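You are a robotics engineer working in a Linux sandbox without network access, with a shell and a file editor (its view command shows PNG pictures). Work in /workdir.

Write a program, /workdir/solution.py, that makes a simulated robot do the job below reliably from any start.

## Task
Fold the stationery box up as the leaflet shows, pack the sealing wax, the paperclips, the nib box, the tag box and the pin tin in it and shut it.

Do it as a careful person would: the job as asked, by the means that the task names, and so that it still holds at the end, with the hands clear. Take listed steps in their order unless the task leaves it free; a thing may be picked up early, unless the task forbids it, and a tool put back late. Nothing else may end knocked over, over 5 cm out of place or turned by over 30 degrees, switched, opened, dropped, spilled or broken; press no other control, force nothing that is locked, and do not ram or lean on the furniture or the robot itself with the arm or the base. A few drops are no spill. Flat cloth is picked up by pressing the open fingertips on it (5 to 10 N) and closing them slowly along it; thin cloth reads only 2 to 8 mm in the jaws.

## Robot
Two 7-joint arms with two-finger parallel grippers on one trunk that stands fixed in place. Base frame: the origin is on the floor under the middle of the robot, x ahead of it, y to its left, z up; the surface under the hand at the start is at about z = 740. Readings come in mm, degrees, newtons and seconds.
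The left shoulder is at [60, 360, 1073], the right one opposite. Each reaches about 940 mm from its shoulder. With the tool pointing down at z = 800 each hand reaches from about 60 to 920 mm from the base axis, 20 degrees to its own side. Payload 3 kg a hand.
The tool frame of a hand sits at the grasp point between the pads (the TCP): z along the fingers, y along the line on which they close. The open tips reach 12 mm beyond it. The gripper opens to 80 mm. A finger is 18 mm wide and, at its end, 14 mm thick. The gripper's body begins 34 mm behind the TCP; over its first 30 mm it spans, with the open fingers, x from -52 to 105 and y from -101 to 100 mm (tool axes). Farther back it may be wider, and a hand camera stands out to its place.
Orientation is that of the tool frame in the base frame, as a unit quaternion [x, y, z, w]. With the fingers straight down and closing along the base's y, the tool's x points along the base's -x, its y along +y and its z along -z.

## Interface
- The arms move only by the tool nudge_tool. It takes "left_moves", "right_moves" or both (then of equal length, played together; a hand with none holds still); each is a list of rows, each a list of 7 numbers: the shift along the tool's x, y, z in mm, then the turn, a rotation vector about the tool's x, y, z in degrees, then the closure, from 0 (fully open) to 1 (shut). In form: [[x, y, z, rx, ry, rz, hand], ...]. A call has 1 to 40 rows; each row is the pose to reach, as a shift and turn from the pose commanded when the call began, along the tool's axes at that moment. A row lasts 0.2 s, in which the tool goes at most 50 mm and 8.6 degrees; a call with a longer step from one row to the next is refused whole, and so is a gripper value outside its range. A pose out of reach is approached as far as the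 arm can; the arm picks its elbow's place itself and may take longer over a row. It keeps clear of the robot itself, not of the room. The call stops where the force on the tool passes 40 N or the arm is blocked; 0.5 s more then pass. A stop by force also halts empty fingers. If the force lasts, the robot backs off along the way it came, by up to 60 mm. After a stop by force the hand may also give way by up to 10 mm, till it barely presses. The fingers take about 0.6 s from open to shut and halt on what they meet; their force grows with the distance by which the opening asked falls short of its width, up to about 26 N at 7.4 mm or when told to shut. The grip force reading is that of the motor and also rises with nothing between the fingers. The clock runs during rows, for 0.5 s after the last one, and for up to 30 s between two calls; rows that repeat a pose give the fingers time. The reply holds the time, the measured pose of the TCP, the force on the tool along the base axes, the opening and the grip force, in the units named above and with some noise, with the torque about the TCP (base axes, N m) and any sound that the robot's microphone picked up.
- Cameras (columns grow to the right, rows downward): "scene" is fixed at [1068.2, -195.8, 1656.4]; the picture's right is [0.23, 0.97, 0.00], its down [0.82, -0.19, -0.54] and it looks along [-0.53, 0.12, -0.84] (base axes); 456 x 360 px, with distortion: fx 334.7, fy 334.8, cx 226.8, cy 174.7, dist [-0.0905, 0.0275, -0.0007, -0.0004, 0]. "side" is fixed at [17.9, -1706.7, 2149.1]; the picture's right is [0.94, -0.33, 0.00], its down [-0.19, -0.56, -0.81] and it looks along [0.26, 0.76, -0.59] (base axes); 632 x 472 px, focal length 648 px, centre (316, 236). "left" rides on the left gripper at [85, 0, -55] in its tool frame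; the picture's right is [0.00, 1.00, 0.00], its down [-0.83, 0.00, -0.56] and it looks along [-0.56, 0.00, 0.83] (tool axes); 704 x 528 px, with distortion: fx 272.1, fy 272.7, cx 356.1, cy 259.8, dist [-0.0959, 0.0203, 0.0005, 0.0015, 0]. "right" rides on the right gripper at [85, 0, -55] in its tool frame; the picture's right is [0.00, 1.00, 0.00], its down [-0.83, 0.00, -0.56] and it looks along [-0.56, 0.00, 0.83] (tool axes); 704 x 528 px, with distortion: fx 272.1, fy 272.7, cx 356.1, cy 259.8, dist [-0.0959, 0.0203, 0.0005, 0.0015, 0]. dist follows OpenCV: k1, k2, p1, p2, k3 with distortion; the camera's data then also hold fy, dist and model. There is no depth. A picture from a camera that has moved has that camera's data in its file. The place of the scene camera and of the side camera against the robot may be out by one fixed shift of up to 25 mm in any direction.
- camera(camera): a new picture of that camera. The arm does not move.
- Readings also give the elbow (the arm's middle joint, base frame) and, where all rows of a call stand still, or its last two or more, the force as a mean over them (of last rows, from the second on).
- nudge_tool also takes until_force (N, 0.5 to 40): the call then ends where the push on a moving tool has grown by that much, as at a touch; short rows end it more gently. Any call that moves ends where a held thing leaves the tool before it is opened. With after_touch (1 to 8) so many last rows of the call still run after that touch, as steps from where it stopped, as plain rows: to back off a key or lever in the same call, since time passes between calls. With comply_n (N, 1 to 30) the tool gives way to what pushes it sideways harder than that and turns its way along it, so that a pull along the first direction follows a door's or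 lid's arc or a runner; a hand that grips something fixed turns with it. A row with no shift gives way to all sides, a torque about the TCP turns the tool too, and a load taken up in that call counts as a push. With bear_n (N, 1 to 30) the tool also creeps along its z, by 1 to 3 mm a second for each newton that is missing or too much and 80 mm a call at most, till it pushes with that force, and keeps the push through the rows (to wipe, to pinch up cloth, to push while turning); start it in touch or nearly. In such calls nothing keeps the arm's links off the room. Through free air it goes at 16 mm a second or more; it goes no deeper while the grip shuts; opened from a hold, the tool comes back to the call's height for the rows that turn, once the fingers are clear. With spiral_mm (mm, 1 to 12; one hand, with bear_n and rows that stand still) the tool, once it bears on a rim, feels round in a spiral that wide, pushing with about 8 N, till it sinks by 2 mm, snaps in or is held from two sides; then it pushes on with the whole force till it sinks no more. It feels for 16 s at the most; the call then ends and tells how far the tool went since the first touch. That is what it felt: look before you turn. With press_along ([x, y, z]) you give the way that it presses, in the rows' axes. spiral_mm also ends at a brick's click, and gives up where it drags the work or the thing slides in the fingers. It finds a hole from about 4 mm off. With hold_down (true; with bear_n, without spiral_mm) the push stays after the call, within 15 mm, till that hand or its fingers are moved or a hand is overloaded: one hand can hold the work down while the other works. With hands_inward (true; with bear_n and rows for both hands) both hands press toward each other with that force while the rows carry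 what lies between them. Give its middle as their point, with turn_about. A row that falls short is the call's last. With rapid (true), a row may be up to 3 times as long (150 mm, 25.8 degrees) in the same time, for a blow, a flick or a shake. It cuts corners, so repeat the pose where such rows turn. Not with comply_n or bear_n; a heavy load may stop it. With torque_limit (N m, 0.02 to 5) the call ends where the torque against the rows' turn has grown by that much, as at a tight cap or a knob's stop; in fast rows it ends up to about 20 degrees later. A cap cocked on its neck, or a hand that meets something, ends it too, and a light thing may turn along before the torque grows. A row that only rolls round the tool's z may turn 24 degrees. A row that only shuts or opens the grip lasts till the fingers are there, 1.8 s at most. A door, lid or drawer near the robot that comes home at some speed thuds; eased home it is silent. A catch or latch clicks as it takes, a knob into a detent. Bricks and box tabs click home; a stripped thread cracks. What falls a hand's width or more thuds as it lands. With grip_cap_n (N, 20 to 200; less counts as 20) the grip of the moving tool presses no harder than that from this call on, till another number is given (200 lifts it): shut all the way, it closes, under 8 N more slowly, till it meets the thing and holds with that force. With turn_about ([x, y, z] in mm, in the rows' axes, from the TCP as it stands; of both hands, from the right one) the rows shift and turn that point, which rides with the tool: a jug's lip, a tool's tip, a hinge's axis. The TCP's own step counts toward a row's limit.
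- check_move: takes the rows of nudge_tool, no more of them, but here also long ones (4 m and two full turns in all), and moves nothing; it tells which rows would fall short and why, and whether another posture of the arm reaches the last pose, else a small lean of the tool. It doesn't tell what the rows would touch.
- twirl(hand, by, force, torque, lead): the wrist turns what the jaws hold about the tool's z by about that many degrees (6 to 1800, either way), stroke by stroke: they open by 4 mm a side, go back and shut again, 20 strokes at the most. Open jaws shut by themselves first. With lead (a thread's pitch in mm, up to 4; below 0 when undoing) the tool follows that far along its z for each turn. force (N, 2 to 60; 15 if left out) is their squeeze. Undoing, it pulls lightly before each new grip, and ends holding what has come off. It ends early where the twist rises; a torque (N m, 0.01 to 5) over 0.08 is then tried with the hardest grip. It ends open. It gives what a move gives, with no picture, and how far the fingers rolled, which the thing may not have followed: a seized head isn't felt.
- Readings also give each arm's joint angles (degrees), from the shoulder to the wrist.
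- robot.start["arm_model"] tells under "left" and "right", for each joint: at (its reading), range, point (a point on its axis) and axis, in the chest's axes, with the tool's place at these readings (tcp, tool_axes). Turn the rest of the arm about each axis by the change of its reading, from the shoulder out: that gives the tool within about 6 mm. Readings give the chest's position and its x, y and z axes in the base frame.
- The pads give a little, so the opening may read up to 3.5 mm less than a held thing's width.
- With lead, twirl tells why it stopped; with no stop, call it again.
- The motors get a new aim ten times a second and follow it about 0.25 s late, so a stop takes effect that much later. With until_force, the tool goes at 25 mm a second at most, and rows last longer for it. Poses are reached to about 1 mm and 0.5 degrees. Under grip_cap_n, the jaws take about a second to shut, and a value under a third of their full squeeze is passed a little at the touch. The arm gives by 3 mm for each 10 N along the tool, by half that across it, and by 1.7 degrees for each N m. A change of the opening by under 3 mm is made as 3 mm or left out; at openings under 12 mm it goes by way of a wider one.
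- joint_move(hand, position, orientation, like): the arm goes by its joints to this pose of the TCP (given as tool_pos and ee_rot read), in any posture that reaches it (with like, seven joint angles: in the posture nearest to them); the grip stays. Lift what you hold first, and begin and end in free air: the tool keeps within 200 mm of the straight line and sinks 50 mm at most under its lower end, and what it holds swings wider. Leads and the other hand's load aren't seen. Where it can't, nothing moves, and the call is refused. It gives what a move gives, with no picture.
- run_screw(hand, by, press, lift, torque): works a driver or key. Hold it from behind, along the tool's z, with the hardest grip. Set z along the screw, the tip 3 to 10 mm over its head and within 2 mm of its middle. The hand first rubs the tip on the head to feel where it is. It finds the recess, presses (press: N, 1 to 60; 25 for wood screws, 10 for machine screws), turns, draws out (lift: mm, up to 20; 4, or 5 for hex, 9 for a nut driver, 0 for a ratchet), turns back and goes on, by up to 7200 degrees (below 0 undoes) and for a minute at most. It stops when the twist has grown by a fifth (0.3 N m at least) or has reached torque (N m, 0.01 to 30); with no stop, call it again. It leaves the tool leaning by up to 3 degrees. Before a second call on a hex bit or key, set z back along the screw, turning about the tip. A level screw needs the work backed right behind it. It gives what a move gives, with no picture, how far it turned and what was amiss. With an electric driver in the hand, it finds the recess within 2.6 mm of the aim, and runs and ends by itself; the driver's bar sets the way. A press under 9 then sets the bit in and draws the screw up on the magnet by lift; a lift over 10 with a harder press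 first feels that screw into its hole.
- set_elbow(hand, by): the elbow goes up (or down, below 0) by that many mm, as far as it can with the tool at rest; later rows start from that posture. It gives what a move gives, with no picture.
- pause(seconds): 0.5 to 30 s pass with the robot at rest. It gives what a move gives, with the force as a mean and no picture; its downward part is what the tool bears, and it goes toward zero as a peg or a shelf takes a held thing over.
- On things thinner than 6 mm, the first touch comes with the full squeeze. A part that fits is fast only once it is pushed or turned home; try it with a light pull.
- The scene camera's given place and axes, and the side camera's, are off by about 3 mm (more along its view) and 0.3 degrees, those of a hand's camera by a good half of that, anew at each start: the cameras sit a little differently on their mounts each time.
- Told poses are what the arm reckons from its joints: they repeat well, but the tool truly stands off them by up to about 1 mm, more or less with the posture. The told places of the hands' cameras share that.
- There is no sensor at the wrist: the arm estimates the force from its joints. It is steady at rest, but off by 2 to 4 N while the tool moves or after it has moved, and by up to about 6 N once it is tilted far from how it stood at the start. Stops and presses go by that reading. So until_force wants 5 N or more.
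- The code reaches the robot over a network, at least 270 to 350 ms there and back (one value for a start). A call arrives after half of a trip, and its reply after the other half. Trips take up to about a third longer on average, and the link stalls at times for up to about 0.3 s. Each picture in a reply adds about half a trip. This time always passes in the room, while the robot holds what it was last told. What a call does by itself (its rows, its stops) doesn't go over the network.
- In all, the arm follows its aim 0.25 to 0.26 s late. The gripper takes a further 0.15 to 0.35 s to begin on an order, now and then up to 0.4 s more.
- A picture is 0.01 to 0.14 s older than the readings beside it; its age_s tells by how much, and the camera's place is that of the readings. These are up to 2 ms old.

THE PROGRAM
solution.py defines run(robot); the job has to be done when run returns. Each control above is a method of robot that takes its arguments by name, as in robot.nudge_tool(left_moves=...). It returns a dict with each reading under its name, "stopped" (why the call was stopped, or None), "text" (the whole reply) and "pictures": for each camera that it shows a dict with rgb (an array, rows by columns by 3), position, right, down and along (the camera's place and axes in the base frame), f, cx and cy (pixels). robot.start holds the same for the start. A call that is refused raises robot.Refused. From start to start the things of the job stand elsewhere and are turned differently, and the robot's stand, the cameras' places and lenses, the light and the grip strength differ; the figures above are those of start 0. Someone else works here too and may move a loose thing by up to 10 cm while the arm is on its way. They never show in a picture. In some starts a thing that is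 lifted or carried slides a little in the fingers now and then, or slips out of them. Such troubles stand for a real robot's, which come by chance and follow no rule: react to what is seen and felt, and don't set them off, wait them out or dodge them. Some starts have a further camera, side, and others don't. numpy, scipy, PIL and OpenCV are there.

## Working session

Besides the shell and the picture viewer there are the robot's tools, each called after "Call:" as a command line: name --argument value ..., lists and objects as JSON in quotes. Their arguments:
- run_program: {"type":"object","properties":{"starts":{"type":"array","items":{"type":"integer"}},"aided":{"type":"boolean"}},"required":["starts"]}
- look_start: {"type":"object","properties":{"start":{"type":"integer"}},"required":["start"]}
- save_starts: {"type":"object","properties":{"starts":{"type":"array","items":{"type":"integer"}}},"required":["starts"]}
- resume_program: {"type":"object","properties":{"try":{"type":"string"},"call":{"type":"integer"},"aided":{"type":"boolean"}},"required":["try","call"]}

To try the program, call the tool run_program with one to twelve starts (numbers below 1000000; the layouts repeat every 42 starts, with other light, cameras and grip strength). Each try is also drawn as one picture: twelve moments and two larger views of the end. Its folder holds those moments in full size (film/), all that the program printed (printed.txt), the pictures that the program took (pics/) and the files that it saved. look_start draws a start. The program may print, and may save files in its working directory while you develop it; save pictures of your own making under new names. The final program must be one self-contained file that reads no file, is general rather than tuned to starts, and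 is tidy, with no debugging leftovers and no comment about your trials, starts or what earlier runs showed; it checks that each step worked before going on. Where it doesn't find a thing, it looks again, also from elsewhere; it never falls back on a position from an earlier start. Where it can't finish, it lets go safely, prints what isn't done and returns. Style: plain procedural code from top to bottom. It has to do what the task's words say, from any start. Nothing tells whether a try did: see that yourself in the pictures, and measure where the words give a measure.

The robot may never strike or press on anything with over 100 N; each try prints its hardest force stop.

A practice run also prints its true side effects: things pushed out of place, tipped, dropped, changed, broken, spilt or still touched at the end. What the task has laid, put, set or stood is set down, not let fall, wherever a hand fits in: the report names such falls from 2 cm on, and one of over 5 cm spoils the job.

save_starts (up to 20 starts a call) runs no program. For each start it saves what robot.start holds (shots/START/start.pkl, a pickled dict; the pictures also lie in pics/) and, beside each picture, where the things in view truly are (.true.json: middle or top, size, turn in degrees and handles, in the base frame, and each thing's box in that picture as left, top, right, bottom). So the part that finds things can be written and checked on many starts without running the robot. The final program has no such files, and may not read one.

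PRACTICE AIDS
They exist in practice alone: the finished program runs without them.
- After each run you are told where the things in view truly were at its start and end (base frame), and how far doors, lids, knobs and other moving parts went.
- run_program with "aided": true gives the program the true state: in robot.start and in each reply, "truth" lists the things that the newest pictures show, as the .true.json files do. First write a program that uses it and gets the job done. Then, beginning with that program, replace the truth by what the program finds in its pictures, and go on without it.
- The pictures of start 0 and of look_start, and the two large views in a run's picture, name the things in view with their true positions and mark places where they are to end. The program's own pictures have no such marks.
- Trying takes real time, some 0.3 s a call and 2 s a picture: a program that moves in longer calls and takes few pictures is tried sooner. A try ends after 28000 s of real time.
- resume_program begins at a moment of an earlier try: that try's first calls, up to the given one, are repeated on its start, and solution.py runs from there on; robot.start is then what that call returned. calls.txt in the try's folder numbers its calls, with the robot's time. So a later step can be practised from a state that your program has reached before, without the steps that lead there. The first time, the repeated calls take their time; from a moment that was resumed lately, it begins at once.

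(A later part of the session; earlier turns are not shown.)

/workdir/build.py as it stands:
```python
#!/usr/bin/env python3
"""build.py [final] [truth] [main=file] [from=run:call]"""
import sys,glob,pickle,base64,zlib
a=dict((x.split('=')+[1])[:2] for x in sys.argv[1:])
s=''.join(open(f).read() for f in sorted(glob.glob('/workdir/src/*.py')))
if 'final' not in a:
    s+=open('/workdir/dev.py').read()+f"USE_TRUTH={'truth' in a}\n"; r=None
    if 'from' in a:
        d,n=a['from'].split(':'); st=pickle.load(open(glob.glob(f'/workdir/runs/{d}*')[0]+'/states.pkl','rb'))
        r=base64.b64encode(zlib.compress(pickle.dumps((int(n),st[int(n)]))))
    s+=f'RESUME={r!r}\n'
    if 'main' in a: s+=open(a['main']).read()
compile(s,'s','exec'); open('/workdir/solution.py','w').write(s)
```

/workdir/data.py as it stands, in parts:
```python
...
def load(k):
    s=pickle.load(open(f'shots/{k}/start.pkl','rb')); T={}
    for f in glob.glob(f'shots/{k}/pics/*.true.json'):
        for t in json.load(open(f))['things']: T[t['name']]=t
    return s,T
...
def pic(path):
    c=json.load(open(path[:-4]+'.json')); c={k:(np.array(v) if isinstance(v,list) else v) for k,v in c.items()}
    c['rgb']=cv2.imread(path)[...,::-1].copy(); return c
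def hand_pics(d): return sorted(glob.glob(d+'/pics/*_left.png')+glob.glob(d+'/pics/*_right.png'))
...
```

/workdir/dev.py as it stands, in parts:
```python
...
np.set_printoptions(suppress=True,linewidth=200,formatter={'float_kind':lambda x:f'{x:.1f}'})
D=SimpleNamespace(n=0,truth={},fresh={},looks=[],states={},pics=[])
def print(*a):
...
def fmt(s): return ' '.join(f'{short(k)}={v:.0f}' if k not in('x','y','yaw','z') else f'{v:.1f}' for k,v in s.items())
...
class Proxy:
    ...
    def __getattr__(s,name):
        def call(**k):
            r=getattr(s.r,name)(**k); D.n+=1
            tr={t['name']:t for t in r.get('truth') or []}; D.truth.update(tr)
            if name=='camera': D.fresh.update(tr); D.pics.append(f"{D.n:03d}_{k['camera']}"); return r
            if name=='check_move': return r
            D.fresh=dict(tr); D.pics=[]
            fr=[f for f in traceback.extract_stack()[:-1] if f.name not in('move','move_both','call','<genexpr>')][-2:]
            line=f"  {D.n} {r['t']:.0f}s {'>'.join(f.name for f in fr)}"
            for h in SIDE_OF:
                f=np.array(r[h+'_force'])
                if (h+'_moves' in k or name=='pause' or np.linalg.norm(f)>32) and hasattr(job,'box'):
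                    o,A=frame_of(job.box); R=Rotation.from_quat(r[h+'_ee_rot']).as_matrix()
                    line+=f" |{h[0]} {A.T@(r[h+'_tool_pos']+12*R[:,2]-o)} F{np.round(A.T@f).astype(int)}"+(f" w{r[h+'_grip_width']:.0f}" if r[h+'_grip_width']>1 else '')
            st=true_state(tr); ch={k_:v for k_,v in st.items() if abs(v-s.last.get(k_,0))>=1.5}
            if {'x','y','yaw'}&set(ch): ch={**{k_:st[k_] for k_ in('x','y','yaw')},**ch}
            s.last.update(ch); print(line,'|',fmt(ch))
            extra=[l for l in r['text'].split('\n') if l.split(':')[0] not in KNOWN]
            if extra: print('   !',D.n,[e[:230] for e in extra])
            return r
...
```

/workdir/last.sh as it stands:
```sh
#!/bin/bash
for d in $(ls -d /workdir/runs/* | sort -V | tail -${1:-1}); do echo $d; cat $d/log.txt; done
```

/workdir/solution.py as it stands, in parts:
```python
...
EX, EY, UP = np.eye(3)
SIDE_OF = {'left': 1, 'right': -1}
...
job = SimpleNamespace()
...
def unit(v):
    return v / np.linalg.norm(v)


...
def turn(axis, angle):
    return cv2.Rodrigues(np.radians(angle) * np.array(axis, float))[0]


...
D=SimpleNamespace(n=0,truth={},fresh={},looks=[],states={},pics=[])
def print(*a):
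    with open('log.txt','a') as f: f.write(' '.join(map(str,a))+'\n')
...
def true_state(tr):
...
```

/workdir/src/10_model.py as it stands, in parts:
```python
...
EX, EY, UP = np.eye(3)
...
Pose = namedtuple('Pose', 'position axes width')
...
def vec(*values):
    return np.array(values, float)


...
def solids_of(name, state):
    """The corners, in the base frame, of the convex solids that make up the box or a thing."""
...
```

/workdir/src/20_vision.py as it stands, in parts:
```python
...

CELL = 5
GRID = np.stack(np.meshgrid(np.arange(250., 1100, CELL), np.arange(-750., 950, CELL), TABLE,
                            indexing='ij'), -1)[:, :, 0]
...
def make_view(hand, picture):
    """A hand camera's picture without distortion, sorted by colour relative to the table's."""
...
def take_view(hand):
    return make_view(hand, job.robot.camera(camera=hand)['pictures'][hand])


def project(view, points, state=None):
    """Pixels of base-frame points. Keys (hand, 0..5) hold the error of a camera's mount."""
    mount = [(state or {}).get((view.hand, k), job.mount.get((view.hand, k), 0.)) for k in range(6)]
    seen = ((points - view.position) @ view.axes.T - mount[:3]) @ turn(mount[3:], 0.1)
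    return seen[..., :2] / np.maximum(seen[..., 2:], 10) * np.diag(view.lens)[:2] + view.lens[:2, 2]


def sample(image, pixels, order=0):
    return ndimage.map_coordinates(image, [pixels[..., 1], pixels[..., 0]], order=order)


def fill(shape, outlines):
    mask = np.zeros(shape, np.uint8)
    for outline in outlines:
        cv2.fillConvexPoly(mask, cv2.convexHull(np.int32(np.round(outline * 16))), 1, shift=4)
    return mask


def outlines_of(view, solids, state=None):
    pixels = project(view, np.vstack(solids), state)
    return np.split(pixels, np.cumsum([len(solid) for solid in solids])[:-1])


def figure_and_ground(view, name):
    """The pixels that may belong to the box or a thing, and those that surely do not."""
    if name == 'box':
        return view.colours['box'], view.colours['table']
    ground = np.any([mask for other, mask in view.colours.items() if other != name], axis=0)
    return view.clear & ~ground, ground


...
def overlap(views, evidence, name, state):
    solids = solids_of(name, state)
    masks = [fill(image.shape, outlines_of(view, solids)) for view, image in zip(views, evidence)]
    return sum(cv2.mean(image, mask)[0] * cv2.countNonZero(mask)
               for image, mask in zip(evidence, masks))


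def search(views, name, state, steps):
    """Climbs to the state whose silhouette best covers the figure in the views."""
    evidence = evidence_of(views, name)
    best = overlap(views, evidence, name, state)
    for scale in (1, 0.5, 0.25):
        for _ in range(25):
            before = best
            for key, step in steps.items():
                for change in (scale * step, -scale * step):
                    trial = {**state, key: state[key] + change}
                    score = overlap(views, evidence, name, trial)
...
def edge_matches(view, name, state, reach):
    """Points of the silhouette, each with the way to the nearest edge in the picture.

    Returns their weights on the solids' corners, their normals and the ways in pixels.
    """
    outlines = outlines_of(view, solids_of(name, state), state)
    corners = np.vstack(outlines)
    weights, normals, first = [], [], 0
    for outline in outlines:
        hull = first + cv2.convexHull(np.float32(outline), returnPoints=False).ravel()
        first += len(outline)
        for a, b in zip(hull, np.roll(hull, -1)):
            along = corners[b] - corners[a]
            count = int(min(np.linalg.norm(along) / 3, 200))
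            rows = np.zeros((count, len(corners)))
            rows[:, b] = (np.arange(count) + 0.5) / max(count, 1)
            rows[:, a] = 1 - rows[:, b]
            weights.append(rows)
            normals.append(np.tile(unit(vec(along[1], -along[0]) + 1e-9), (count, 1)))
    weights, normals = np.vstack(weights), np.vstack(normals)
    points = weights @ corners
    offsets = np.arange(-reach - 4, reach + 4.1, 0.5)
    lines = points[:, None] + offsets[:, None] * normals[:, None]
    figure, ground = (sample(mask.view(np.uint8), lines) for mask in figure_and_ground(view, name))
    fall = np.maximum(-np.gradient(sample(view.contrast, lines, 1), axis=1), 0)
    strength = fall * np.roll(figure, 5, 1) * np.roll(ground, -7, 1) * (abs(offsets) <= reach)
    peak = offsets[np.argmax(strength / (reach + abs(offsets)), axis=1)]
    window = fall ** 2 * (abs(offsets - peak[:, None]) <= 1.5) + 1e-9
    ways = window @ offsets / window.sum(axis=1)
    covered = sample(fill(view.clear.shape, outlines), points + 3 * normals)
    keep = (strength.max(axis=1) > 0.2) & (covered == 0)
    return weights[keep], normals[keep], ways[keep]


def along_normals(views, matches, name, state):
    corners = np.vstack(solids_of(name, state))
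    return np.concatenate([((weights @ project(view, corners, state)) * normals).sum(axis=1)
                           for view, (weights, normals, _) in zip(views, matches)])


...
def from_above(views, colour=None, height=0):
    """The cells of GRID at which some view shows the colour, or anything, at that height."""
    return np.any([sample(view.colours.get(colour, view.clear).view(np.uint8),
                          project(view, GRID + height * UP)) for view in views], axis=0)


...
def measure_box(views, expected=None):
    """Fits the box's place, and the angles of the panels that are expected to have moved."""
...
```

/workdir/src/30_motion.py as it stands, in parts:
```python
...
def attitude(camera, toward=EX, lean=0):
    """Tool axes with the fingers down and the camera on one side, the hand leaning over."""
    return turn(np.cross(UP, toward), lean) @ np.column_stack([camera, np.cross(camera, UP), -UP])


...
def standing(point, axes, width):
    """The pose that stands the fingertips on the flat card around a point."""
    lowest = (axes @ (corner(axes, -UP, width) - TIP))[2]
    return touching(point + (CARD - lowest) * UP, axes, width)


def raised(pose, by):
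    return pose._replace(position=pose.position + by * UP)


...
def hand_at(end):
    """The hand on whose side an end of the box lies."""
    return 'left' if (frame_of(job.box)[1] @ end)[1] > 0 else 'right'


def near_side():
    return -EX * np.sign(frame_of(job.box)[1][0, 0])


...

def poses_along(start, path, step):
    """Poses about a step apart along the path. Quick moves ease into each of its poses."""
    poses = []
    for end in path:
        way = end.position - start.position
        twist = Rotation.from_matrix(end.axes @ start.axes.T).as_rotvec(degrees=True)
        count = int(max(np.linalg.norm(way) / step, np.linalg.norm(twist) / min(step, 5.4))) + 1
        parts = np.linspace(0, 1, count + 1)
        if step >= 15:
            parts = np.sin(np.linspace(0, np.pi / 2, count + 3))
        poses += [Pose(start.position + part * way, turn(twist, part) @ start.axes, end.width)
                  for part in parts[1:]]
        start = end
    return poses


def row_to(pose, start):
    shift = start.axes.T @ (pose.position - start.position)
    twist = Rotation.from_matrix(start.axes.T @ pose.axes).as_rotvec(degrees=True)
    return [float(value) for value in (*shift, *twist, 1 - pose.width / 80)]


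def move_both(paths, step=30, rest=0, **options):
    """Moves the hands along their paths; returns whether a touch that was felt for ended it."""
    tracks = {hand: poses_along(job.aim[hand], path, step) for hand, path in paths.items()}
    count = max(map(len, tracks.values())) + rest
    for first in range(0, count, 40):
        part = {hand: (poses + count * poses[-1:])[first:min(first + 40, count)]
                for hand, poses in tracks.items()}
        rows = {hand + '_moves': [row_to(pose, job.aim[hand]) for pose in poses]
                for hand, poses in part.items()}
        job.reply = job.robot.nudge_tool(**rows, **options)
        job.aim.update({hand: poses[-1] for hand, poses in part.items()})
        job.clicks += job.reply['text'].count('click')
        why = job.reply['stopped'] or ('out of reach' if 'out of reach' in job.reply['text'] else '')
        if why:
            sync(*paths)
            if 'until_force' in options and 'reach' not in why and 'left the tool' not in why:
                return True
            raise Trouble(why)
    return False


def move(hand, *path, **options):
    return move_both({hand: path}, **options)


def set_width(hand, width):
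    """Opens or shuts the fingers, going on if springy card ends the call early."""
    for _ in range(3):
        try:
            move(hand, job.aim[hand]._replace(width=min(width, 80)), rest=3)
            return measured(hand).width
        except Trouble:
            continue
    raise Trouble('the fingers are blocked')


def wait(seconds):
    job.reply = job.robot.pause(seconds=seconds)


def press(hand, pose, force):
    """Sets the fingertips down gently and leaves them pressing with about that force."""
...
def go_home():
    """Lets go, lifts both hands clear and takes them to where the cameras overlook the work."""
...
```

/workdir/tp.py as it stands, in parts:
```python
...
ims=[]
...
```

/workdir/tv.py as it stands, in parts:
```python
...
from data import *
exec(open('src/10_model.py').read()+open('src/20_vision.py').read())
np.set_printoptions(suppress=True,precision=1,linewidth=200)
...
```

```bash
cd /workdir && python3 - <<'E'
p='src/30_motion.py'; s=open(p).read()
s=s.replace('''def poses_along(start, path, step):
    """Poses about a step apart along the path. Quick moves ease into each of its poses."""
    poses = []
''','''def poses_along(hand, path, step):
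    """Poses about a step apart along the path. Quick moves ease into each of its poses.

    In a half turn the camera goes round the outside, as the wrist cannot turn it inward.
    """
    poses, start = [], job.aim[hand]
''')
s=s.replace('''        count = int(max(''','''        halfway = turn(twist, 0.5) @ start.axes
        if np.linalg.norm(twist) > 120 and SIDE_OF[hand] * halfway[1, 0] < -0.5:
            twist -= 360 * unit(twist)
        count = int(max(''')
s=s.replace("poses_along(job.aim[hand], path, step)","poses_along(hand, path, step)")
open(p,'w').write(s)
E
cat > m_drag.py <<'E'
def main():
    wait(.5); job.box={k:v for k,v in true_state(D.truth).items() if k in('x','y','yaw')}
    go_home(); h='left'; n=near_side(); o=EY if hand_at(EY)==h else -EY; s=1
    for tag,axes,w,f,step in(('vert',attitude(n),80,7,6),('vert14',attitude(n),80,14,4),('lean20',attitude(n,n,20),80,7,5),('lean-6',attitude(n,n,-6),80,7,5),('closed',attitude(n),0,7,5),('vertex',attitude(n,unit(n+o),15),0,7,5)):
        job.box={k:v for k,v in true_state(D.truth).items() if k in('x','y','yaw')}
        p=standing(60*EY,axes,w); move(h,raised(job.aim[h],15),raised(p,20)); press(h,p,f)
        a=true_state(D.truth); q=job.aim[h]; move(h,q._replace(position=q.position+s*20*EY),step=step,rest=1); b=true_state(D.truth)
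        print('DRAG',tag,round((b['y']-a['y'])/s/20,2)); s=-s
E
./build.py truth main=m_drag.py; for d in runs/072_start85 runs/072_start99 runs/049_start0 runs/049_start84; do stat -c '%n %y' $d/solution.py $d/log.txt $d/film.png; done
```

```text
runs/072_start85/solution.py 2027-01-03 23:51:16.854665165 +0000
runs/072_start85/log.txt 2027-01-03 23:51:53.621543343 +0000
runs/072_start85/film.png 1970-01-01 00:00:00.000000000 +0000
runs/072_start99/solution.py 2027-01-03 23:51:47.962111951 +0000
runs/072_start99/log.txt 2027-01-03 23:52:17.923010435 +0000
runs/072_start99/film.png 1970-01-01 00:00:00.000000000 +0000
runs/049_start0/solution.py 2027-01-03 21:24:26.191281951 +0000
runs/049_start0/log.txt 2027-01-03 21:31:41.220909311 +0000
runs/049_start0/film.png 1970-01-01 00:00:00.000000000 +0000
runs/049_start84/solution.py 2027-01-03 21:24:25.863719151 +0000
runs/049_start84/log.txt 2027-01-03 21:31:19.732908526 +0000
runs/049_start84/film.png 1970-01-01 00:00:00.000000000 +0000
```

Call:
run_program --starts '[0,18]' --aided true

```text
start 0: the program ran to its end; ended at 64 s after 30 calls; force stops 0; side effects: vr box is still touched; picture: runs/074_start0/film.png
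truly, at the start (base frame, mm): stationery box middle [556.0, -35.0, 741.0], turned -8.0 degrees; sealing wax middle [571.0, -381.0, 749.0], turned -118.0 degrees; stationery box inside top [556.0, -33.0, 743.0], turned -8.0 degrees; paperclips middle [728.0, -227.0, 750.0], turned -100.0 degrees; nib box middle [554.0, 385.0, 749.0], turned 87.0 degrees; tag box middle [782.0, 302.0, 749.0], turned -51.0 degrees; pin tin middle [695.0, -416.0, 750.0], turned -120.0 degrees; stationery box lid middle [586.0, 169.0, 741.0], turned to 0.0 degrees (shut 90.0, open 0.0); stationery box back wall middle [571.0, 70.0, 741.0], turned to -0.0 degrees (shut 90.0, open 0.0); stationery box left lid wing middle [477.0, 188.0, 741.0], turned to 0.0 degrees (shut 90.0, open 0.0); stationery box left back ear middle [452.0, 87.0, 741.0], turned to 0.0 degrees (shut 90.0, open 0.0); stationery box inner wall middle [532.0, -193.0, 741.0], turned to 0.0 degrees (shut 90.0, open 0.0); stationery box lid flap middle [599.0, 264.0, 741.0], turned to 0.0 degrees (shut 90.0, open 0.0); stationery box wall top middle [536.0, -166.0, 741.0], turned to -0.0 degrees (shut 90.0, open 0.0); stationery box right lid wing middle [695.0, 156.0, 741.0], turned to 0.0 degrees (shut 90.0, open 0.0); stationery box right back ear middle [690.0, 52.0, 741.0], turned to 0.0 degrees (shut 90.0, open 0.0)
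truly, at the end (base frame, mm): stationery box middle [560.0, -36.0, 741.0], turned -8.0 degrees; sealing wax middle [571.0, -381.0, 749.0], turned -118.0 degrees; stationery box inside top [560.0, -34.0, 743.0], turned -8.0 degrees; paperclips middle [728.0, -227.0, 750.0], turned -100.0 degrees; nib box middle [554.0, 385.0, 749.0], turned 87.0 degrees; tag box middle [782.0, 302.0, 749.0], turned -51.0 degrees; pin tin middle [695.0, -416.0, 750.0], turned -120.0 degrees; stationery box back wall middle [575.0, 69.0, 741.0], turned to 0.0 degrees (shut 90.0, open 0.0); stationery box left back ear middle [456.0, 86.0, 742.0], turned to 0.0 degrees (shut 90.0, open 0.0); stationery box right back ear middle [694.0, 51.0, 742.0], turned to 0.0 degrees (shut 90.0, open 0.0); stationery box left side middle [440.0, -18.0, 742.0], turned to 0.0 degrees (shut 90.0, open 0.0); stationery box right side middle [679.0, -54.0, 742.0], turned to 0.0 degrees (shut 90.0, open 0.0); stationery box lid middle [590.0, 168.0, 742.0], turned to -0.0 degrees (shut 90.0, open 0.0); stationery box front wall middle [544.0, -140.0, 742.0], turned to 0.0 degrees (shut 90.0, open 0.0); stationery box left lid wing middle [481.0, 188.0, 742.0], turned to 0.0 degrees (shut 90.0, open 0.0); stationery box right lid wing middle [700.0, 155.0, 742.0], turned to 0.0 degrees (shut 90.0, open 0.0)
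truly, parts that move: stationery box lid turns from 90 (shut) to 0 (open) degrees: 0 at the start, 0 to 0 on the way, -0 at the end; stationery box back wall turns from 90 (shut) to 0 (open) degrees: -0 at the start, -0 to -0 on the way, 0 at the end; stationery box left lid wing turns from 90 (shut) to 0 (open) degrees: 0 at the start, 0 to 0 on the way, 0 at the end; stationery box left back ear turns from 90 (shut) to 0 (open) degrees: 0 at the start, 0 to 0 on the way, 0 at the end; stationery box inner wall turns from 90 (shut) to 0 (open) degrees: 0 at the start, 0 to 0 on the way, 0 at the end; stationery box lid flap turns from 90 (shut) to 0 (open) degrees: 0 at the start, 0 to 0 on the way, 0 at the end; stationery box wall top turns from 90 (shut) to 0 (open) degrees: -0 at the start, -0 to -0 on the way, 0 at the end; stationery box right lid wing turns from 90 (shut) to 0 (open) degrees: 0 at the start, 0 to 0 on the way, 0 at the end

start 18: the program ran to its end; ended at 57 s after 27 calls; force stops 0; side effects: vr box is still touched; picture: runs/074_start18/film.png
truly, at the start (base frame, mm): stationery box middle [619.0, 37.0, 741.0], turned 3.0 degrees; sealing wax middle [617.0, -224.0, 749.0], turned -154.0 degrees; stationery box inside top [619.0, 39.0, 743.0], turned 3.0 degrees; paperclips middle [648.0, -340.0, 750.0], turned -80.0 degrees; nib box middle [524.0, 446.0, 749.0], turned 13.0 degrees; tag box middle [733.0, 451.0, 749.0], turned -102.0 degrees; pin tin middle [735.0, -327.0, 750.0], turned 68.0 degrees; stationery box left back ear middle [493.0, 135.0, 741.0], turned to 0.0 degrees (shut 90.0, open 0.0); stationery box left lid wing middle [496.0, 240.0, 741.0], turned to 0.0 degrees (shut 90.0, open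 0.0); stationery box left front ear middle [505.0, -77.0, 741.0], turned to -0.0 degrees (shut 90.0, open 0.0); stationery box inner wall middle [629.0, -122.0, 741.0], turned to 0.0 degrees (shut 90.0, open 0.0); stationery box back wall middle [613.0, 143.0, 741.0], turned to -0.0 degrees (shut 90.0, open 0.0); stationery box lid middle [607.0, 243.0, 741.0], turned to 0.0 degrees (shut 90.0, open 0.0); stationery box left side middle [499.0, 30.0, 741.0], turned to 0.0 degrees (shut 90.0, open 0.0); stationery box wall top middle [627.0, -96.0, 741.0], turned to -0.0 degrees (shut 90.0, open 0.0); stationery box front wall middle [625.0, -68.0, 741.0], turned to -0.0 degrees (shut 90.0, open 0.0)
truly, at the end (base frame, mm): stationery box middle [623.0, 34.0, 741.0], turned 3.0 degrees; sealing wax middle [617.0, -224.0, 749.0], turned -154.0 degrees; stationery box inside top [623.0, 36.0, 743.0], turned 3.0 degrees; paperclips middle [648.0, -340.0, 750.0], turned -80.0 degrees; nib box middle [524.0, 446.0, 749.0], turned 13.0 degrees; tag box middle [733.0, 451.0, 749.0], turned -102.0 degrees; pin tin middle [735.0, -327.0, 750.0], turned 68.0 degrees; stationery box back wall middle [617.0, 140.0, 741.0], turned to 0.0 degrees (shut 90.0, open 0.0); stationery box left back ear middle [497.0, 132.0, 742.0], turned to 0.0 degrees (shut 90.0, open 0.0); stationery box right back ear middle [738.0, 146.0, 742.0], turned to 0.0 degrees (shut 90.0, open 0.0); stationery box left side middle [503.0, 27.0, 742.0], turned to 0.0 degrees (shut 90.0, open 0.0); stationery box right side middle [744.0, 41.0, 742.0], turned to 0.0 degrees (shut 90.0, open 0.0); stationery box lid middle [612.0, 240.0, 741.0], turned to -0.0 degrees (shut 90.0, open 0.0); stationery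 box front wall middle [629.0, -72.0, 742.0], turned to 0.0 degrees (shut 90.0, open 0.0); stationery box left lid wing middle [501.0, 237.0, 742.0], turned to 0.0 degrees (shut 90.0, open 0.0); stationery box right lid wing middle [722.0, 249.0, 742.0], turned to 0.0 degrees (shut 90.0, open 0.0)
truly, parts that move: stationery box left back ear turns from 90 (shut) to 0 (open) degrees: 0 at the start, 0 to 0 on the way, 0 at the end; stationery box left lid wing turns from 90 (shut) to 0 (open) degrees: 0 at the start, 0 to 0 on the way, 0 at the end; stationery box left front ear turns from 90 (shut) to 0 (open) degrees: -0 at the start, -0 to -0 on the way, -0 at the end; stationery box inner wall turns from 90 (shut) to 0 (open) degrees: 0 at the start, 0 to 0 on the way, 0 at the end; stationery box back wall turns from 90 (shut) to 0 (open) degrees: -0 at the start, -0 to -0 on the way, 0 at the end; stationery box lid turns from 90 (shut) to 0 (open) degrees: 0 at the start, 0 to 0 on the way, -0 at the end; stationery box left side turns from 90 (shut) to 0 (open) degrees: 0 at the start, 0 to 0 on the way, 0 at the end; stationery box wall top turns from 90 (shut) to 0 (open) degrees: -0 at the start, -0 to -0 on the way, 0 at the end
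```

```bash
cd /workdir; ./last.sh 2 | grep -B1 -E "DRAG|!|Error" | grep -v '^--' | cut -c1-150; python3 -c "
import cv2,numpy as np
cv2.imwrite('pics/m10.png',np.vstack([np.hstack([cv2.imread(f'runs/073_start0/pics/{n}.png') for n in r]) for r in(('073_left','074_right'),('083_left','084_right'))])[::1,::1])"
```

```text
  7 15s run>main |l [-1.3 77.3 2.8] F[ 0 -4  8] w80 | 555.8 -25.0 -8.4
DRAG vert 0.49
  12 26s run>main |l [4.1 40.8 2.6] F[-1  5 14] w80 | 557.6 -37.0 -8.2
DRAG vert14 0.62
  16 34s run>main |l [-3.2 78.7 5.8] F[ 0 -3  6] w80 | 557.2 -25.4 -8.6
DRAG lean20 0.58
  20 43s run>main |l [3.2 40.2 3.6] F[0 3 5] w80 | 558.2 -35.0 -8.4
DRAG lean-6 0.5
  25 53s run>main |l [-2.1 78.0 2.7] F[ 0 -4  7] | 558.4 -19.0 -8.9
DRAG closed 0.82
  30 63s run>main |l [4.0 42.0 5.6] F[-1  4  7] | 559.8 -36.0 -8.4
DRAG vertex 0.88
  6 14s run>main |l [1.3 78.4 2.8] F[-1 -1  7] w80 | 619.4 48.4 3.2
DRAG vert 0.56
  11 24s run>main |l [1.4 41.8 2.8] F[-1  6 14] w80 | 621.6 36.4 3.2
DRAG vert14 0.61
  15 32s run>main |l [1.5 78.8 5.9] F[ 0 -1  8] w80 | 621.4 48.2 3.0
DRAG lean20 0.63
  19 41s run>main |l [-0.4 40.2 3.5] F[0 4 5] w80 | 622.0 35.8 2.9
DRAG lean-6 0.62
  23 49s run>main |l [1.8 78.7 2.9] F[-2 -1  9] | 623.0 52.2 2.9
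DRAG closed 0.84
  27 57s run>main |l [-1.2 39.8 6.3] F[0 3 4] | 623.4 33.8 3.0
DRAG vertex 0.92[ WARN:0@0.007] global loadsave.cpp:275 findDecoder imread_('runs/073_start0/pics/073_left.png'): can't open/read file: check file path/integrity
[ WARN:0@0.007] global loadsave.cpp:275 findDecoder imread_('runs/073_start0/pics/074_right.png'): can't open/read file: check file path/integrity
[ WARN:0@0.007] global loadsave.cpp:275 findDecoder imread_('runs/073_start0/pics/083_left.png'): can't open/read file: check file path/integrity
[ WARN:0@0.007] global loadsave.cpp:275 findDecoder imread_('runs/073_start0/pics/084_right.png'): can't open/read file: check file path/integrity
Traceback (most recent call last):
  File "<string>", line 3, in <module>
    cv2.imwrite('pics/m10.png',np.vstack([np.hstack([cv2.imread(f'runs/073_start0/pics/{n}.png') for n in r]) for r in(('073_left','074_right'),('083_left','084_right'))])[::1,::1])
    ~~~~~~~~~~~^^^^^^^^^^^^^^^^^^^^^^^^^^^^^^^^^^^^^^^^^^^^^^^^^^^^^^^^^^^^^^^^^^^^^^^^^^^^^^^^^^^^^^^^^^^^^^^^^^^^^^^^^^^^^^^^^^^^^^^^^^^^^^^^^^^^^^^^^^^^^^^^^^^^^^^^^^^^^^^^^^^^^^
cv2.error: OpenCV(4.12.0) :-1: error: (-5:Bad argument) in function 'imwrite'
> Overload resolution failed:
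>  - img data type = object is not supported
>  - Expected Ptr<cv::UMat> for argument 'img'
```

View /workdir/pics/m10.png

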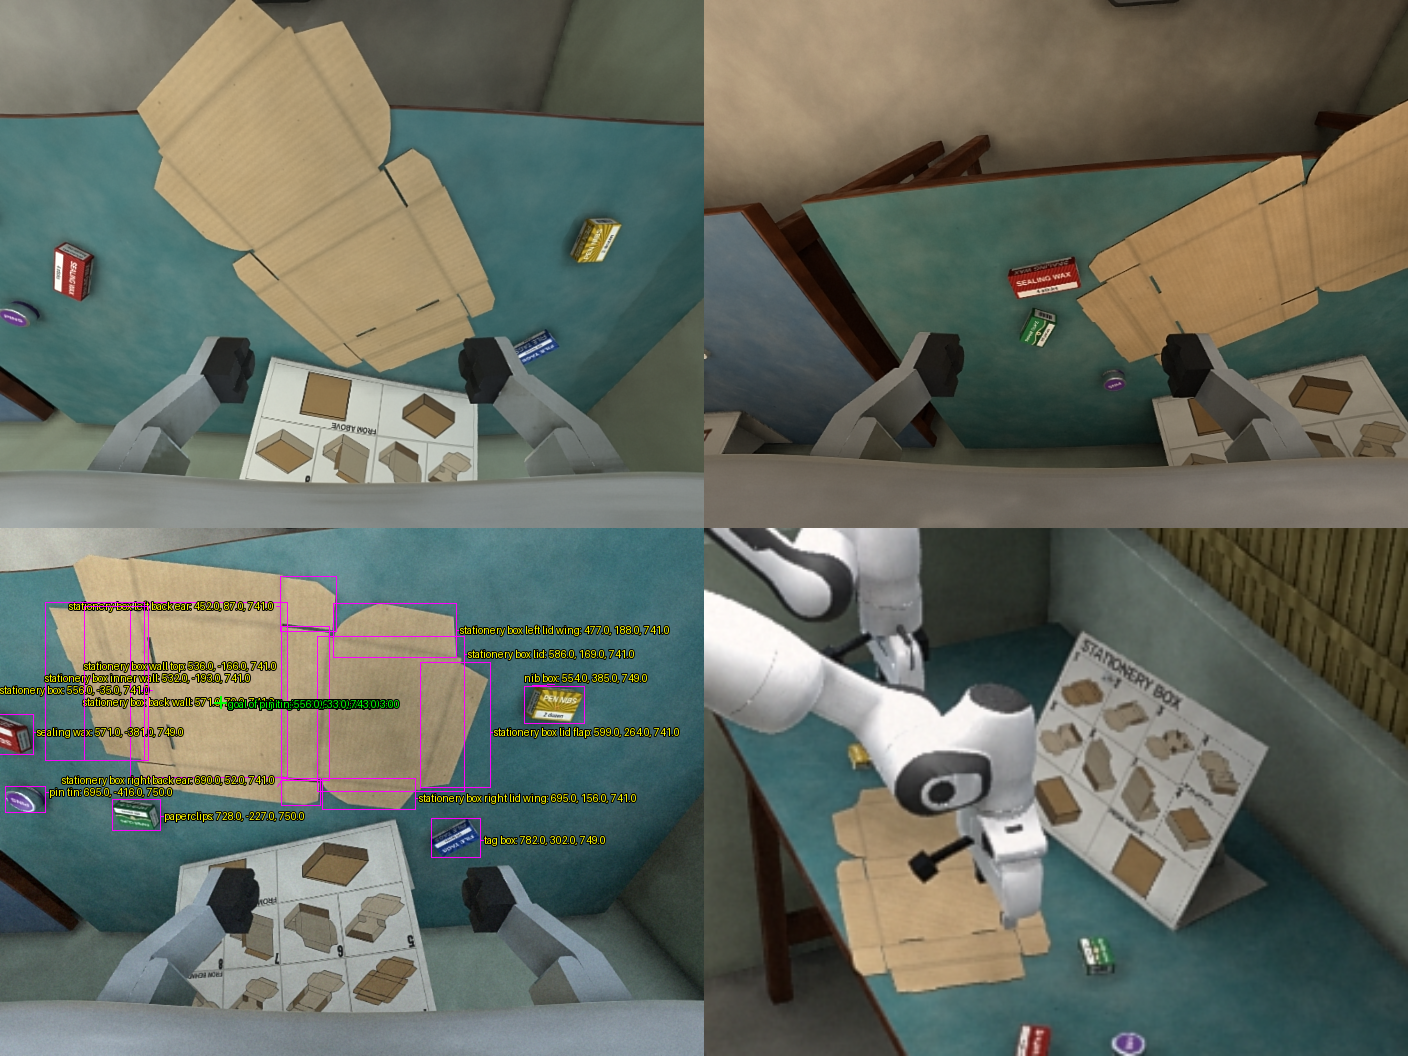

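```bash
cd /workdir && cat > m_drag.py <<'E'
def main():
    wait(.5); job.box={k:v for k,v in true_state(D.truth).items() if k in('x','y','yaw')}
    go_home(); h='left'; n=near_side(); s=1
    for tag,Y,axes,w,f,step,dy,rot in(('open floor',10,attitude(n),80,7,6,40,0),('open floor rot',10,attitude(n),80,7,2,0,15),('closed floor',10,attitude(n),0,7,6,-40,0),('closed lid',200,attitude(n),0,7,6,40,0),('open lid',205,attitude(n),70,7,6,-40,0),('open across',50,attitude(EY),70,7,6,30,0),('closed rot',60,attitude(n),0,12,2,0,-15)):
        job.box={k:v for k,v in true_state(D.truth).items() if k in('x','y','yaw')}
        p=standing(Y*EY,axes,w); move(h,raised(job.aim[h],15),raised(p,20)); press(h,p,f)
        take_view('right'); a=true_state(D.fresh); q=job.aim[h]; move(h,Pose(q.position+dy*EY,turn(UP,rot)@q.axes,w),step=step,rest=1); take_view('right'); b=true_state(D.fresh)
        print('DRAG',tag,dy,rot,fmt({k:b[k]-a[k] for k in('x','y','yaw')}))
E
./build.py truth main=m_drag.py; ls runs/073_start0/pics | grep png | tr '\n' ' '
```

```text
000_left.png 000_right.png 000_scene.png 000_side.png 002_left.png 003_right.png 006_left.png 007_right.png 010_left.png 011_right.png 015_right.png 018_right.png 032_left.png 033_right.png 038_right.png 040_right.png 055_left.png 056_right.png 058_left.png 060_right.png 068_left.png 069_right.png 072_left.png 073_right.png 080_left.png 081_right.png 084_left.png 085_right.png 091_left.png 092_right.png 095_left.png 096_right.png 106_left.png 107_right.png 116_left.png 117_right.png 122_left.png 123_right.png 127_left.png 128_right.png 132_left.png 133_right.png 137_left.png 138_right.png 
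```

Call:
run_program --starts '[10]' --aided true

```text
start 10: the program ran to its end; ended at 2 s after 2 calls; force stops 0; side effects: none; picture: runs/075_start10/film.png
truly, at the start (base frame, mm): stationery box middle [576.0, 35.0, 741.0], turned -10.0 degrees; sealing wax middle [648.0, -473.0, 749.0], turned -16.0 degrees; stationery box inside top [577.0, 37.0, 743.0], turned -10.0 degrees; paperclips middle [671.0, -295.0, 750.0], turned -76.0 degrees; nib box middle [550.0, 429.0, 749.0], turned 77.0 degrees; tag box middle [752.0, 432.0, 749.0], turned -151.0 degrees; pin tin middle [546.0, -209.0, 750.0], turned -67.0 degrees; stationery box inner wall middle [549.0, -123.0, 741.0], turned to 0.0 degrees (shut 90.0, open 0.0); stationery box lid middle [612.0, 238.0, 741.0], turned to 0.0 degrees (shut 90.0, open 0.0); stationery box wall top middle [554.0, -96.0, 741.0], turned to -0.0 degrees (shut 90.0, open 0.0); stationery box lid flap middle [628.0, 333.0, 741.0], turned to 0.0 degrees (shut 90.0, open 0.0); stationery box left lid wing middle [503.0, 260.0, 741.0], turned to 0.0 degrees (shut 90.0, open 0.0); stationery box front wall middle [558.0, -69.0, 741.0], turned to -0.0 degrees (shut 90.0, open 0.0); stationery box right lid wing middle [721.0, 223.0, 741.0], turned to 0.0 degrees (shut 90.0, open 0.0); stationery box back wall middle [594.0, 139.0, 741.0], turned to -0.0 degrees (shut 90.0, open 0.0); stationery box right front ear middle [677.0, -91.0, 741.0], turned to -0.0 degrees (shut 90.0, open 0.0)
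truly, at the end (base frame, mm): stationery box middle [576.0, 35.0, 741.0], turned -10.0 degrees; sealing wax middle [648.0, -473.0, 749.0], turned -16.0 degrees; stationery box inside top [577.0, 37.0, 743.0], turned -10.0 degrees; paperclips middle [671.0, -295.0, 750.0], turned -76.0 degrees; nib box middle [550.0, 429.0, 749.0], turned 77.0 degrees; tag box middle [752.0, 432.0, 749.0], turned -151.0 degrees; pin tin middle [546.0, -209.0, 750.0], turned -67.0 degrees; stationery box inner wall middle [549.0, -123.0, 741.0], turned to 0.0 degrees (shut 90.0, open 0.0); stationery box lid middle [612.0, 238.0, 741.0], turned to 0.0 degrees (shut 90.0, open 0.0); stationery box wall top middle [554.0, -96.0, 741.0], turned to -0.0 degrees (shut 90.0, open 0.0); stationery box lid flap middle [628.0, 333.0, 741.0], turned to 0.0 degrees (shut 90.0, open 0.0); stationery box left lid wing middle [503.0, 260.0, 741.0], turned to 0.0 degrees (shut 90.0, open 0.0); stationery box front wall middle [558.0, -69.0, 741.0], turned to -0.0 degrees (shut 90.0, open 0.0); stationery box right lid wing middle [721.0, 223.0, 741.0], turned to 0.0 degrees (shut 90.0, open 0.0); stationery box back wall middle [594.0, 139.0, 741.0], turned to -0.0 degrees (shut 90.0, open 0.0); stationery box right front ear middle [677.0, -91.0, 741.0], turned to -0.0 degrees (shut 90.0, open 0.0)
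truly, parts that move: stationery box inner wall turns from 90 (shut) to 0 (open) degrees: 0 at the start, 0 to 0 on the way, 0 at the end; stationery box lid turns from 90 (shut) to 0 (open) degrees: 0 at the start, 0 to 0 on the way, 0 at the end; stationery box wall top turns from 90 (shut) to 0 (open) degrees: -0 at the start, -0 to -0 on the way, -0 at the end; stationery box lid flap turns from 90 (shut) to 0 (open) degrees: 0 at the start, 0 to 0 on the way, 0 at the end; stationery box left lid wing turns from 90 (shut) to 0 (open) degrees: 0 at the start, 0 to 0 on the way, 0 at the end; stationery box front wall turns from 90 (shut) to 0 (open) degrees: -0 at the start, -0 to -0 on the way, -0 at the end; stationery box right lid wing turns from 90 (shut) to 0 (open) degrees: 0 at the start, 0 to 0 on the way, 0 at the end; stationery box back wall turns from 90 (shut) to 0 (open) degrees: -0 at the start, -0 to -0 on the way, -0 at the end
```

```bash
cd /workdir; ./last.sh 1 | grep -B1 -E "DRAG|!|Error" | grep -v '^--' | cut -c1-150
```

```text
(no output)
```

```bash
cd /workdir && ./last.sh 1 | cut -c1-200; python3 - <<'E'
p='dev.py'; s=open(p).read()
s=s.replace('''D.pics.append(f"{D.n:03d}_{k['camera']}"); return r''','''D.pics.append(D.taken); D.taken+=1; return r''').replace("pics=[])","pics=[],taken=0)")
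open(p,'w').write(s)
E
python3 -c "
import cv2,numpy as np
cv2.imwrite('pics/m11.png',np.vstack([np.hstack([cv2.imread(f'runs/073_start0/pics/{n}.png') for n in r]) for r in(('095_left','096_right'),('106_left','107_right'))])[::1,::1])"
```

```text
/workdir/runs/075_start10
  1 1s main>wait | 576.3 35.3 -9.5
Traceback (most recent call last):
  File "solution.py", line 1120, in run
    main()
    ~~~~^^
  File "solution.py", line 1126, in main
    go_home(); h='left'; n=near_side(); s=1
    ~~~~~~~^^
  File "solution.py", line 571, in go_home
    move_both({hand: [above(job.aim[hand], rise), home_of(hand)] for hand in SIDE_OF}, rest=1)
    ~~~~~~~~~^^^^^^^^^^^^^^^^^^^^^^^^^^^^^^^^^^^^^^^^^^^^^^^^^^^^^^^^^^^^^^^^^^^^^^^^^^^^^^^^^
  File "solution.py", line 514, in move_both
    job.reply = job.robot.nudge_tool(**rows, **options)
                ~~~~~~~~~~~~~~~~~~~~^^^^^^^^^^^^^^^^^^^
  File "solution.py", line 1052, in call
    r=getattr(s.r,name)(**k); D.n+=1
Refused: -0.0012499999999999734 is not a number from 0 to 1
```

View /workdir/pics/m11.png

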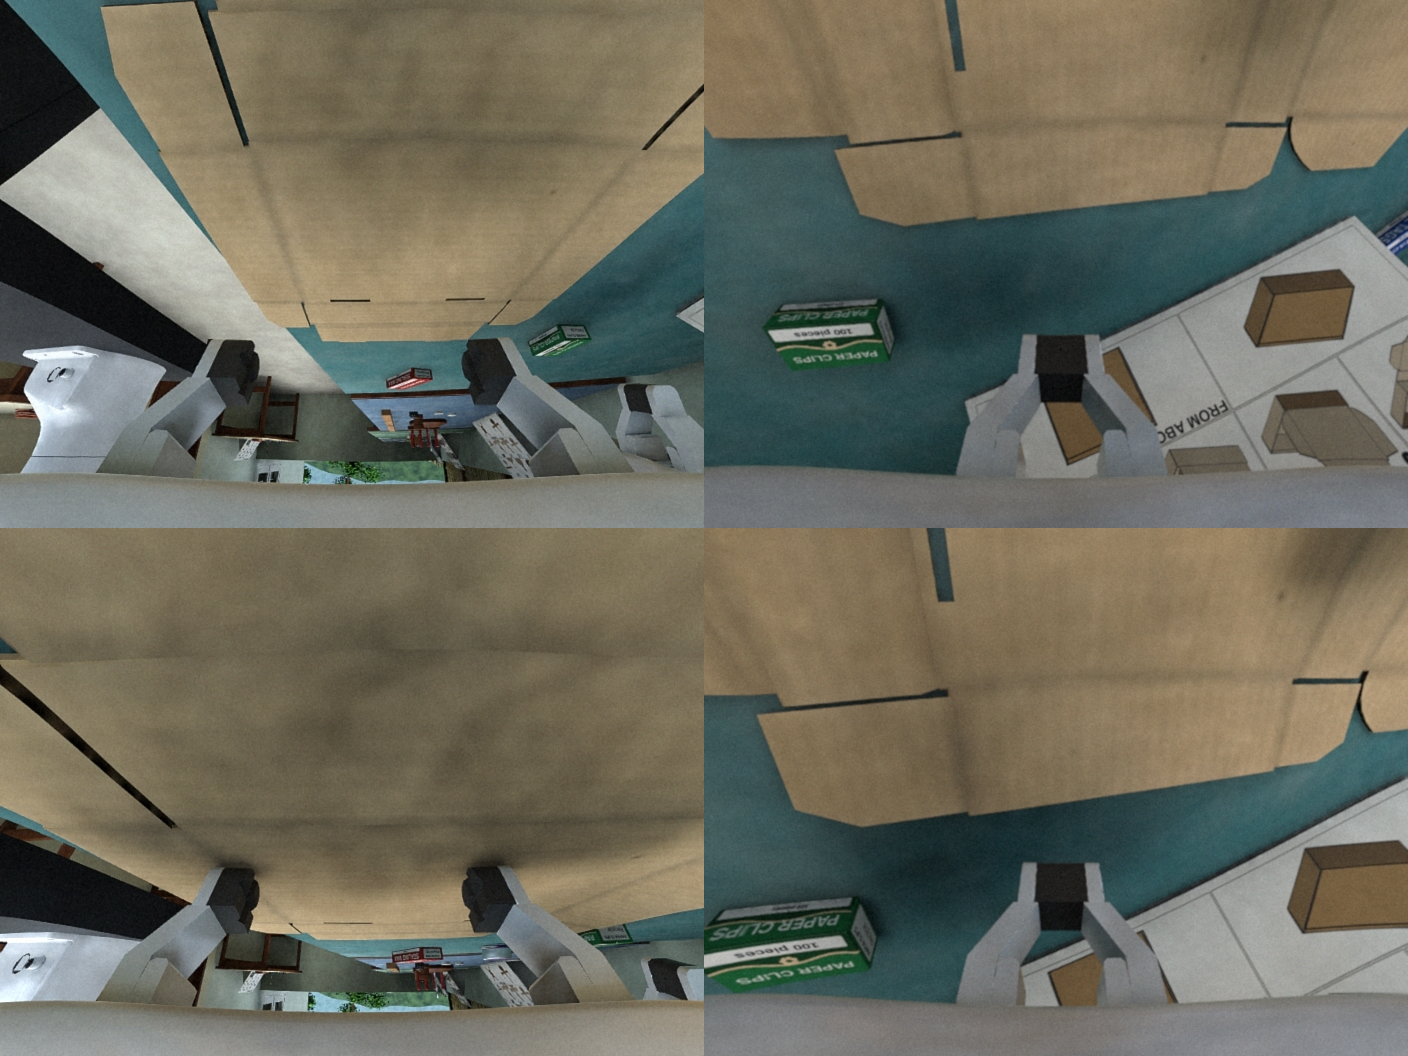

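```bash
cd /workdir && python3 - <<'E'
p='src/30_motion.py'; s=open(p).read()
s=s.replace("1 - pose.width / 80)]","max(1 - pose.width / 80, 0))]").replace("width=min(width, 80))","width=width)")
open(p,'w').write(s)
p='src/20_vision.py'; s=open(p).read()
a=s.index('def project('); b=s.index('def sample(')
s=s[:a]+'''def in_camera(view, points, state=None):
    """Base-frame points in a camera's axes. Keys (hand, 0..5) hold the error of its mount."""
    mount = [(state or {}).get((view.hand, k), job.mount.get((view.hand, k), 0.)) for k in range(6)]
    return ((points - view.position) @ view.axes.T - mount[:3]) @ turn(mount[3:], 0.1)


def pixels_of(view, seen):
    return seen[..., :2] / np.maximum(seen[..., 2:], NEAREST) * np.diag(view.lens)[:2] + view.lens[:2, 2]


'''+s[b:]
s=s.replace("CELL = 5\n","NEAREST = 10\nCELL = 5\n")
a=s.index('def outlines_of('); b=s.index('def figure_and_ground(')
s=s[:a]+'''def parts_in_front(view, solids, state=None):
    """The solids' corners in the camera's axes, and for each solid the weights on them
    that give the corners of its part in front of the camera."""
    seen = in_camera(view, np.vstack(solids), state)
    depth, single, parts = seen[:, 2] - NEAREST, np.eye(len(seen)), []
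    for own in np.split(np.arange(len(seen)), np.cumsum([len(solid) for solid in solids])[:-1]):
        front, behind = own[depth[own] > 0], own[depth[own] <= 0]
        cuts = [(depth[a] * single[b] - depth[b] * single[a]) / (depth[a] - depth[b])
                for a in front for b in behind]
        if len(front):
            parts.append(np.vstack([single[front], *cuts]))
    return seen, parts


def silhouette(view, solids, state=None):
    seen, parts = parts_in_front(view, solids, state)
    return fill(view.clear.shape, [pixels_of(view, part @ seen) for part in parts])


'''+s[b:]
s=s.replace("[fill(image.shape, outlines_of(view, solids)) for view, image in zip(views, evidence)]","[silhouette(view, solids) for view in views]")
a=s.index('    outlines = outlines_of(view, solids_of'); b=s.index('    offsets = np.arange(-reach')
s=s[:a]+'''    solids = solids_of(name, state)
    seen, parts = parts_in_front(view, solids, state)
    weights, normals = [np.zeros((0, len(seen)))], [np.zeros((0, 2))]
    for part in parts:
        outline, depths = pixels_of(view, part @ seen), part @ seen[:, 2]
        hull = cv2.convexHull(np.float32(outline), returnPoints=False).ravel()
        for a, b in zip(hull, np.roll(hull, -1)):
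            along = outline[b] - outline[a]
            shares = np.linspace(0, 1, int(np.linalg.norm(along) / 3) + 2)[1:-1, None]
            shares = shares[sample(view.clear.view(np.uint8), outline[a] + shares * along) > 0]
            rows = (1 - shares) / depths[a] * part[a] + shares / depths[b] * part[b]
            weights.append(rows / rows.sum(axis=1, keepdims=True))
            normals.append(np.tile(unit(vec(along[1], -along[0]) + 1e-9), (len(rows), 1)))
    weights, normals = np.vstack(weights), np.vstack(normals)
    points = pixels_of(view, weights @ seen)
'''+s[b:]
s=s.replace("sample(fill(view.clear.shape, outlines), points","sample(silhouette(view, solids, state), points")
s=s.replace('''    return np.concatenate([((weights @ project(view, corners, state)) * normals).sum(axis=1)
                           for view, (weights, normals, _) in zip(views, matches)])''','''    return np.concatenate([
        (pixels_of(view, weights @ in_camera(view, corners, state)) * normals).sum(axis=1)
        for view, (weights, normals, _) in zip(views, matches)])''')
s=s.replace("project(view, GRID + height * UP)) for view in views], axis=0)","pixels_of(view, in_camera(view, GRID + height * UP)))\n                   for view in views], axis=0)")
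open(p,'w').write(s)
E
./build.py truth main=m_drag.py
cat > tl.py <<'E'
"""replays the box looks of runs offline"""
import time,sys
from data import *
exec(''.join(open(f).read() for f in sorted(glob.glob('src/*.py'))))
def short(k): return {'front ear+':'fe+','front ear-':'fe-','back ear+':'be+','back ear-':'be-'}.get(k,k)
def fmt(s): return ' '.join(f'{short(k)}={v:.0f}' if k not in('x','y','yaw','z') else f'{v:.1f}' for k,v in s.items())
def looks(pattern,kind='box'):
    for d in sorted(glob.glob('runs/'+pattern)):
        fs=sorted([f for f in hand_pics(d) if '/000' not in f],key=lambda f:int(f.split('/')[-1].split('_')[0]))
        for L in pickle.load(open(d+'/looks.pkl','rb')):
            if L['kind']!=kind: continue
            job.table_tint=L['tint']; job.mount=L['mount']; L['files']=[fs[k] for k in L['pics']]; L['dir']=d
            yield L
def views_of(L): return [make_view(f.split('_')[-1][:-4],pic(f)) for f in L['files']]
def draw(L,views,name,state):
    o=[]
    for f,v in zip(L['files'],views):
        c=pic(f); im=cv2.undistort(c['rgb'],v.lens,c['dist'])[...,::-1].copy()
        seen,parts=parts_in_front(v,solids_of(name,state))
        for p in parts: cv2.polylines(im,[cv2.convexHull(np.int32(pixels_of(v,p@seen).round()))],True,(255,0,255))
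        o.append(im)
    return o
if __name__=='__main__':
    only=list(map(int,sys.argv[2:])); ims=[]
    for L in looks(sys.argv[1]):
        if only and L['n'] not in only: continue
        job.box=dict(L['before']); views=views_of(L); t=time.time()
        try: measure_box(views,L['expected'])
        except Trouble as e: print(e)
        st=L['true']; keys=['x','y','yaw',*(L['expected'] or {})]
        print(L['dir'][5:],L['n'],fmt({k:job.box.get(k,0) for k in keys[3:]}),'ERR',fmt({k:(job.box.get(k,0)-st[k]+180)%360-180 for k in keys if k in st}),f'{time.time()-t:.1f}s')
        if only: ims+=draw(L,views,'box',job.box)
    if ims:
        ims+=[0*ims[0]]*(len(ims)%2); cv2.imwrite('pics/m11.png',np.vstack([np.hstack(ims[i:i+2]) for i in range(0,len(ims),2)]))
E
python3 tp.py 'runs/072_start8*' | head -3
```

```text
85 [] {'x': 600, 'y': 70, 'yaw': 180} 0.1
    sweep clearance 15.0 start 15.0 end 100.0
    tag box size 38 room 145 lean 1 cam [-0.7  0.7 -0. ]
```

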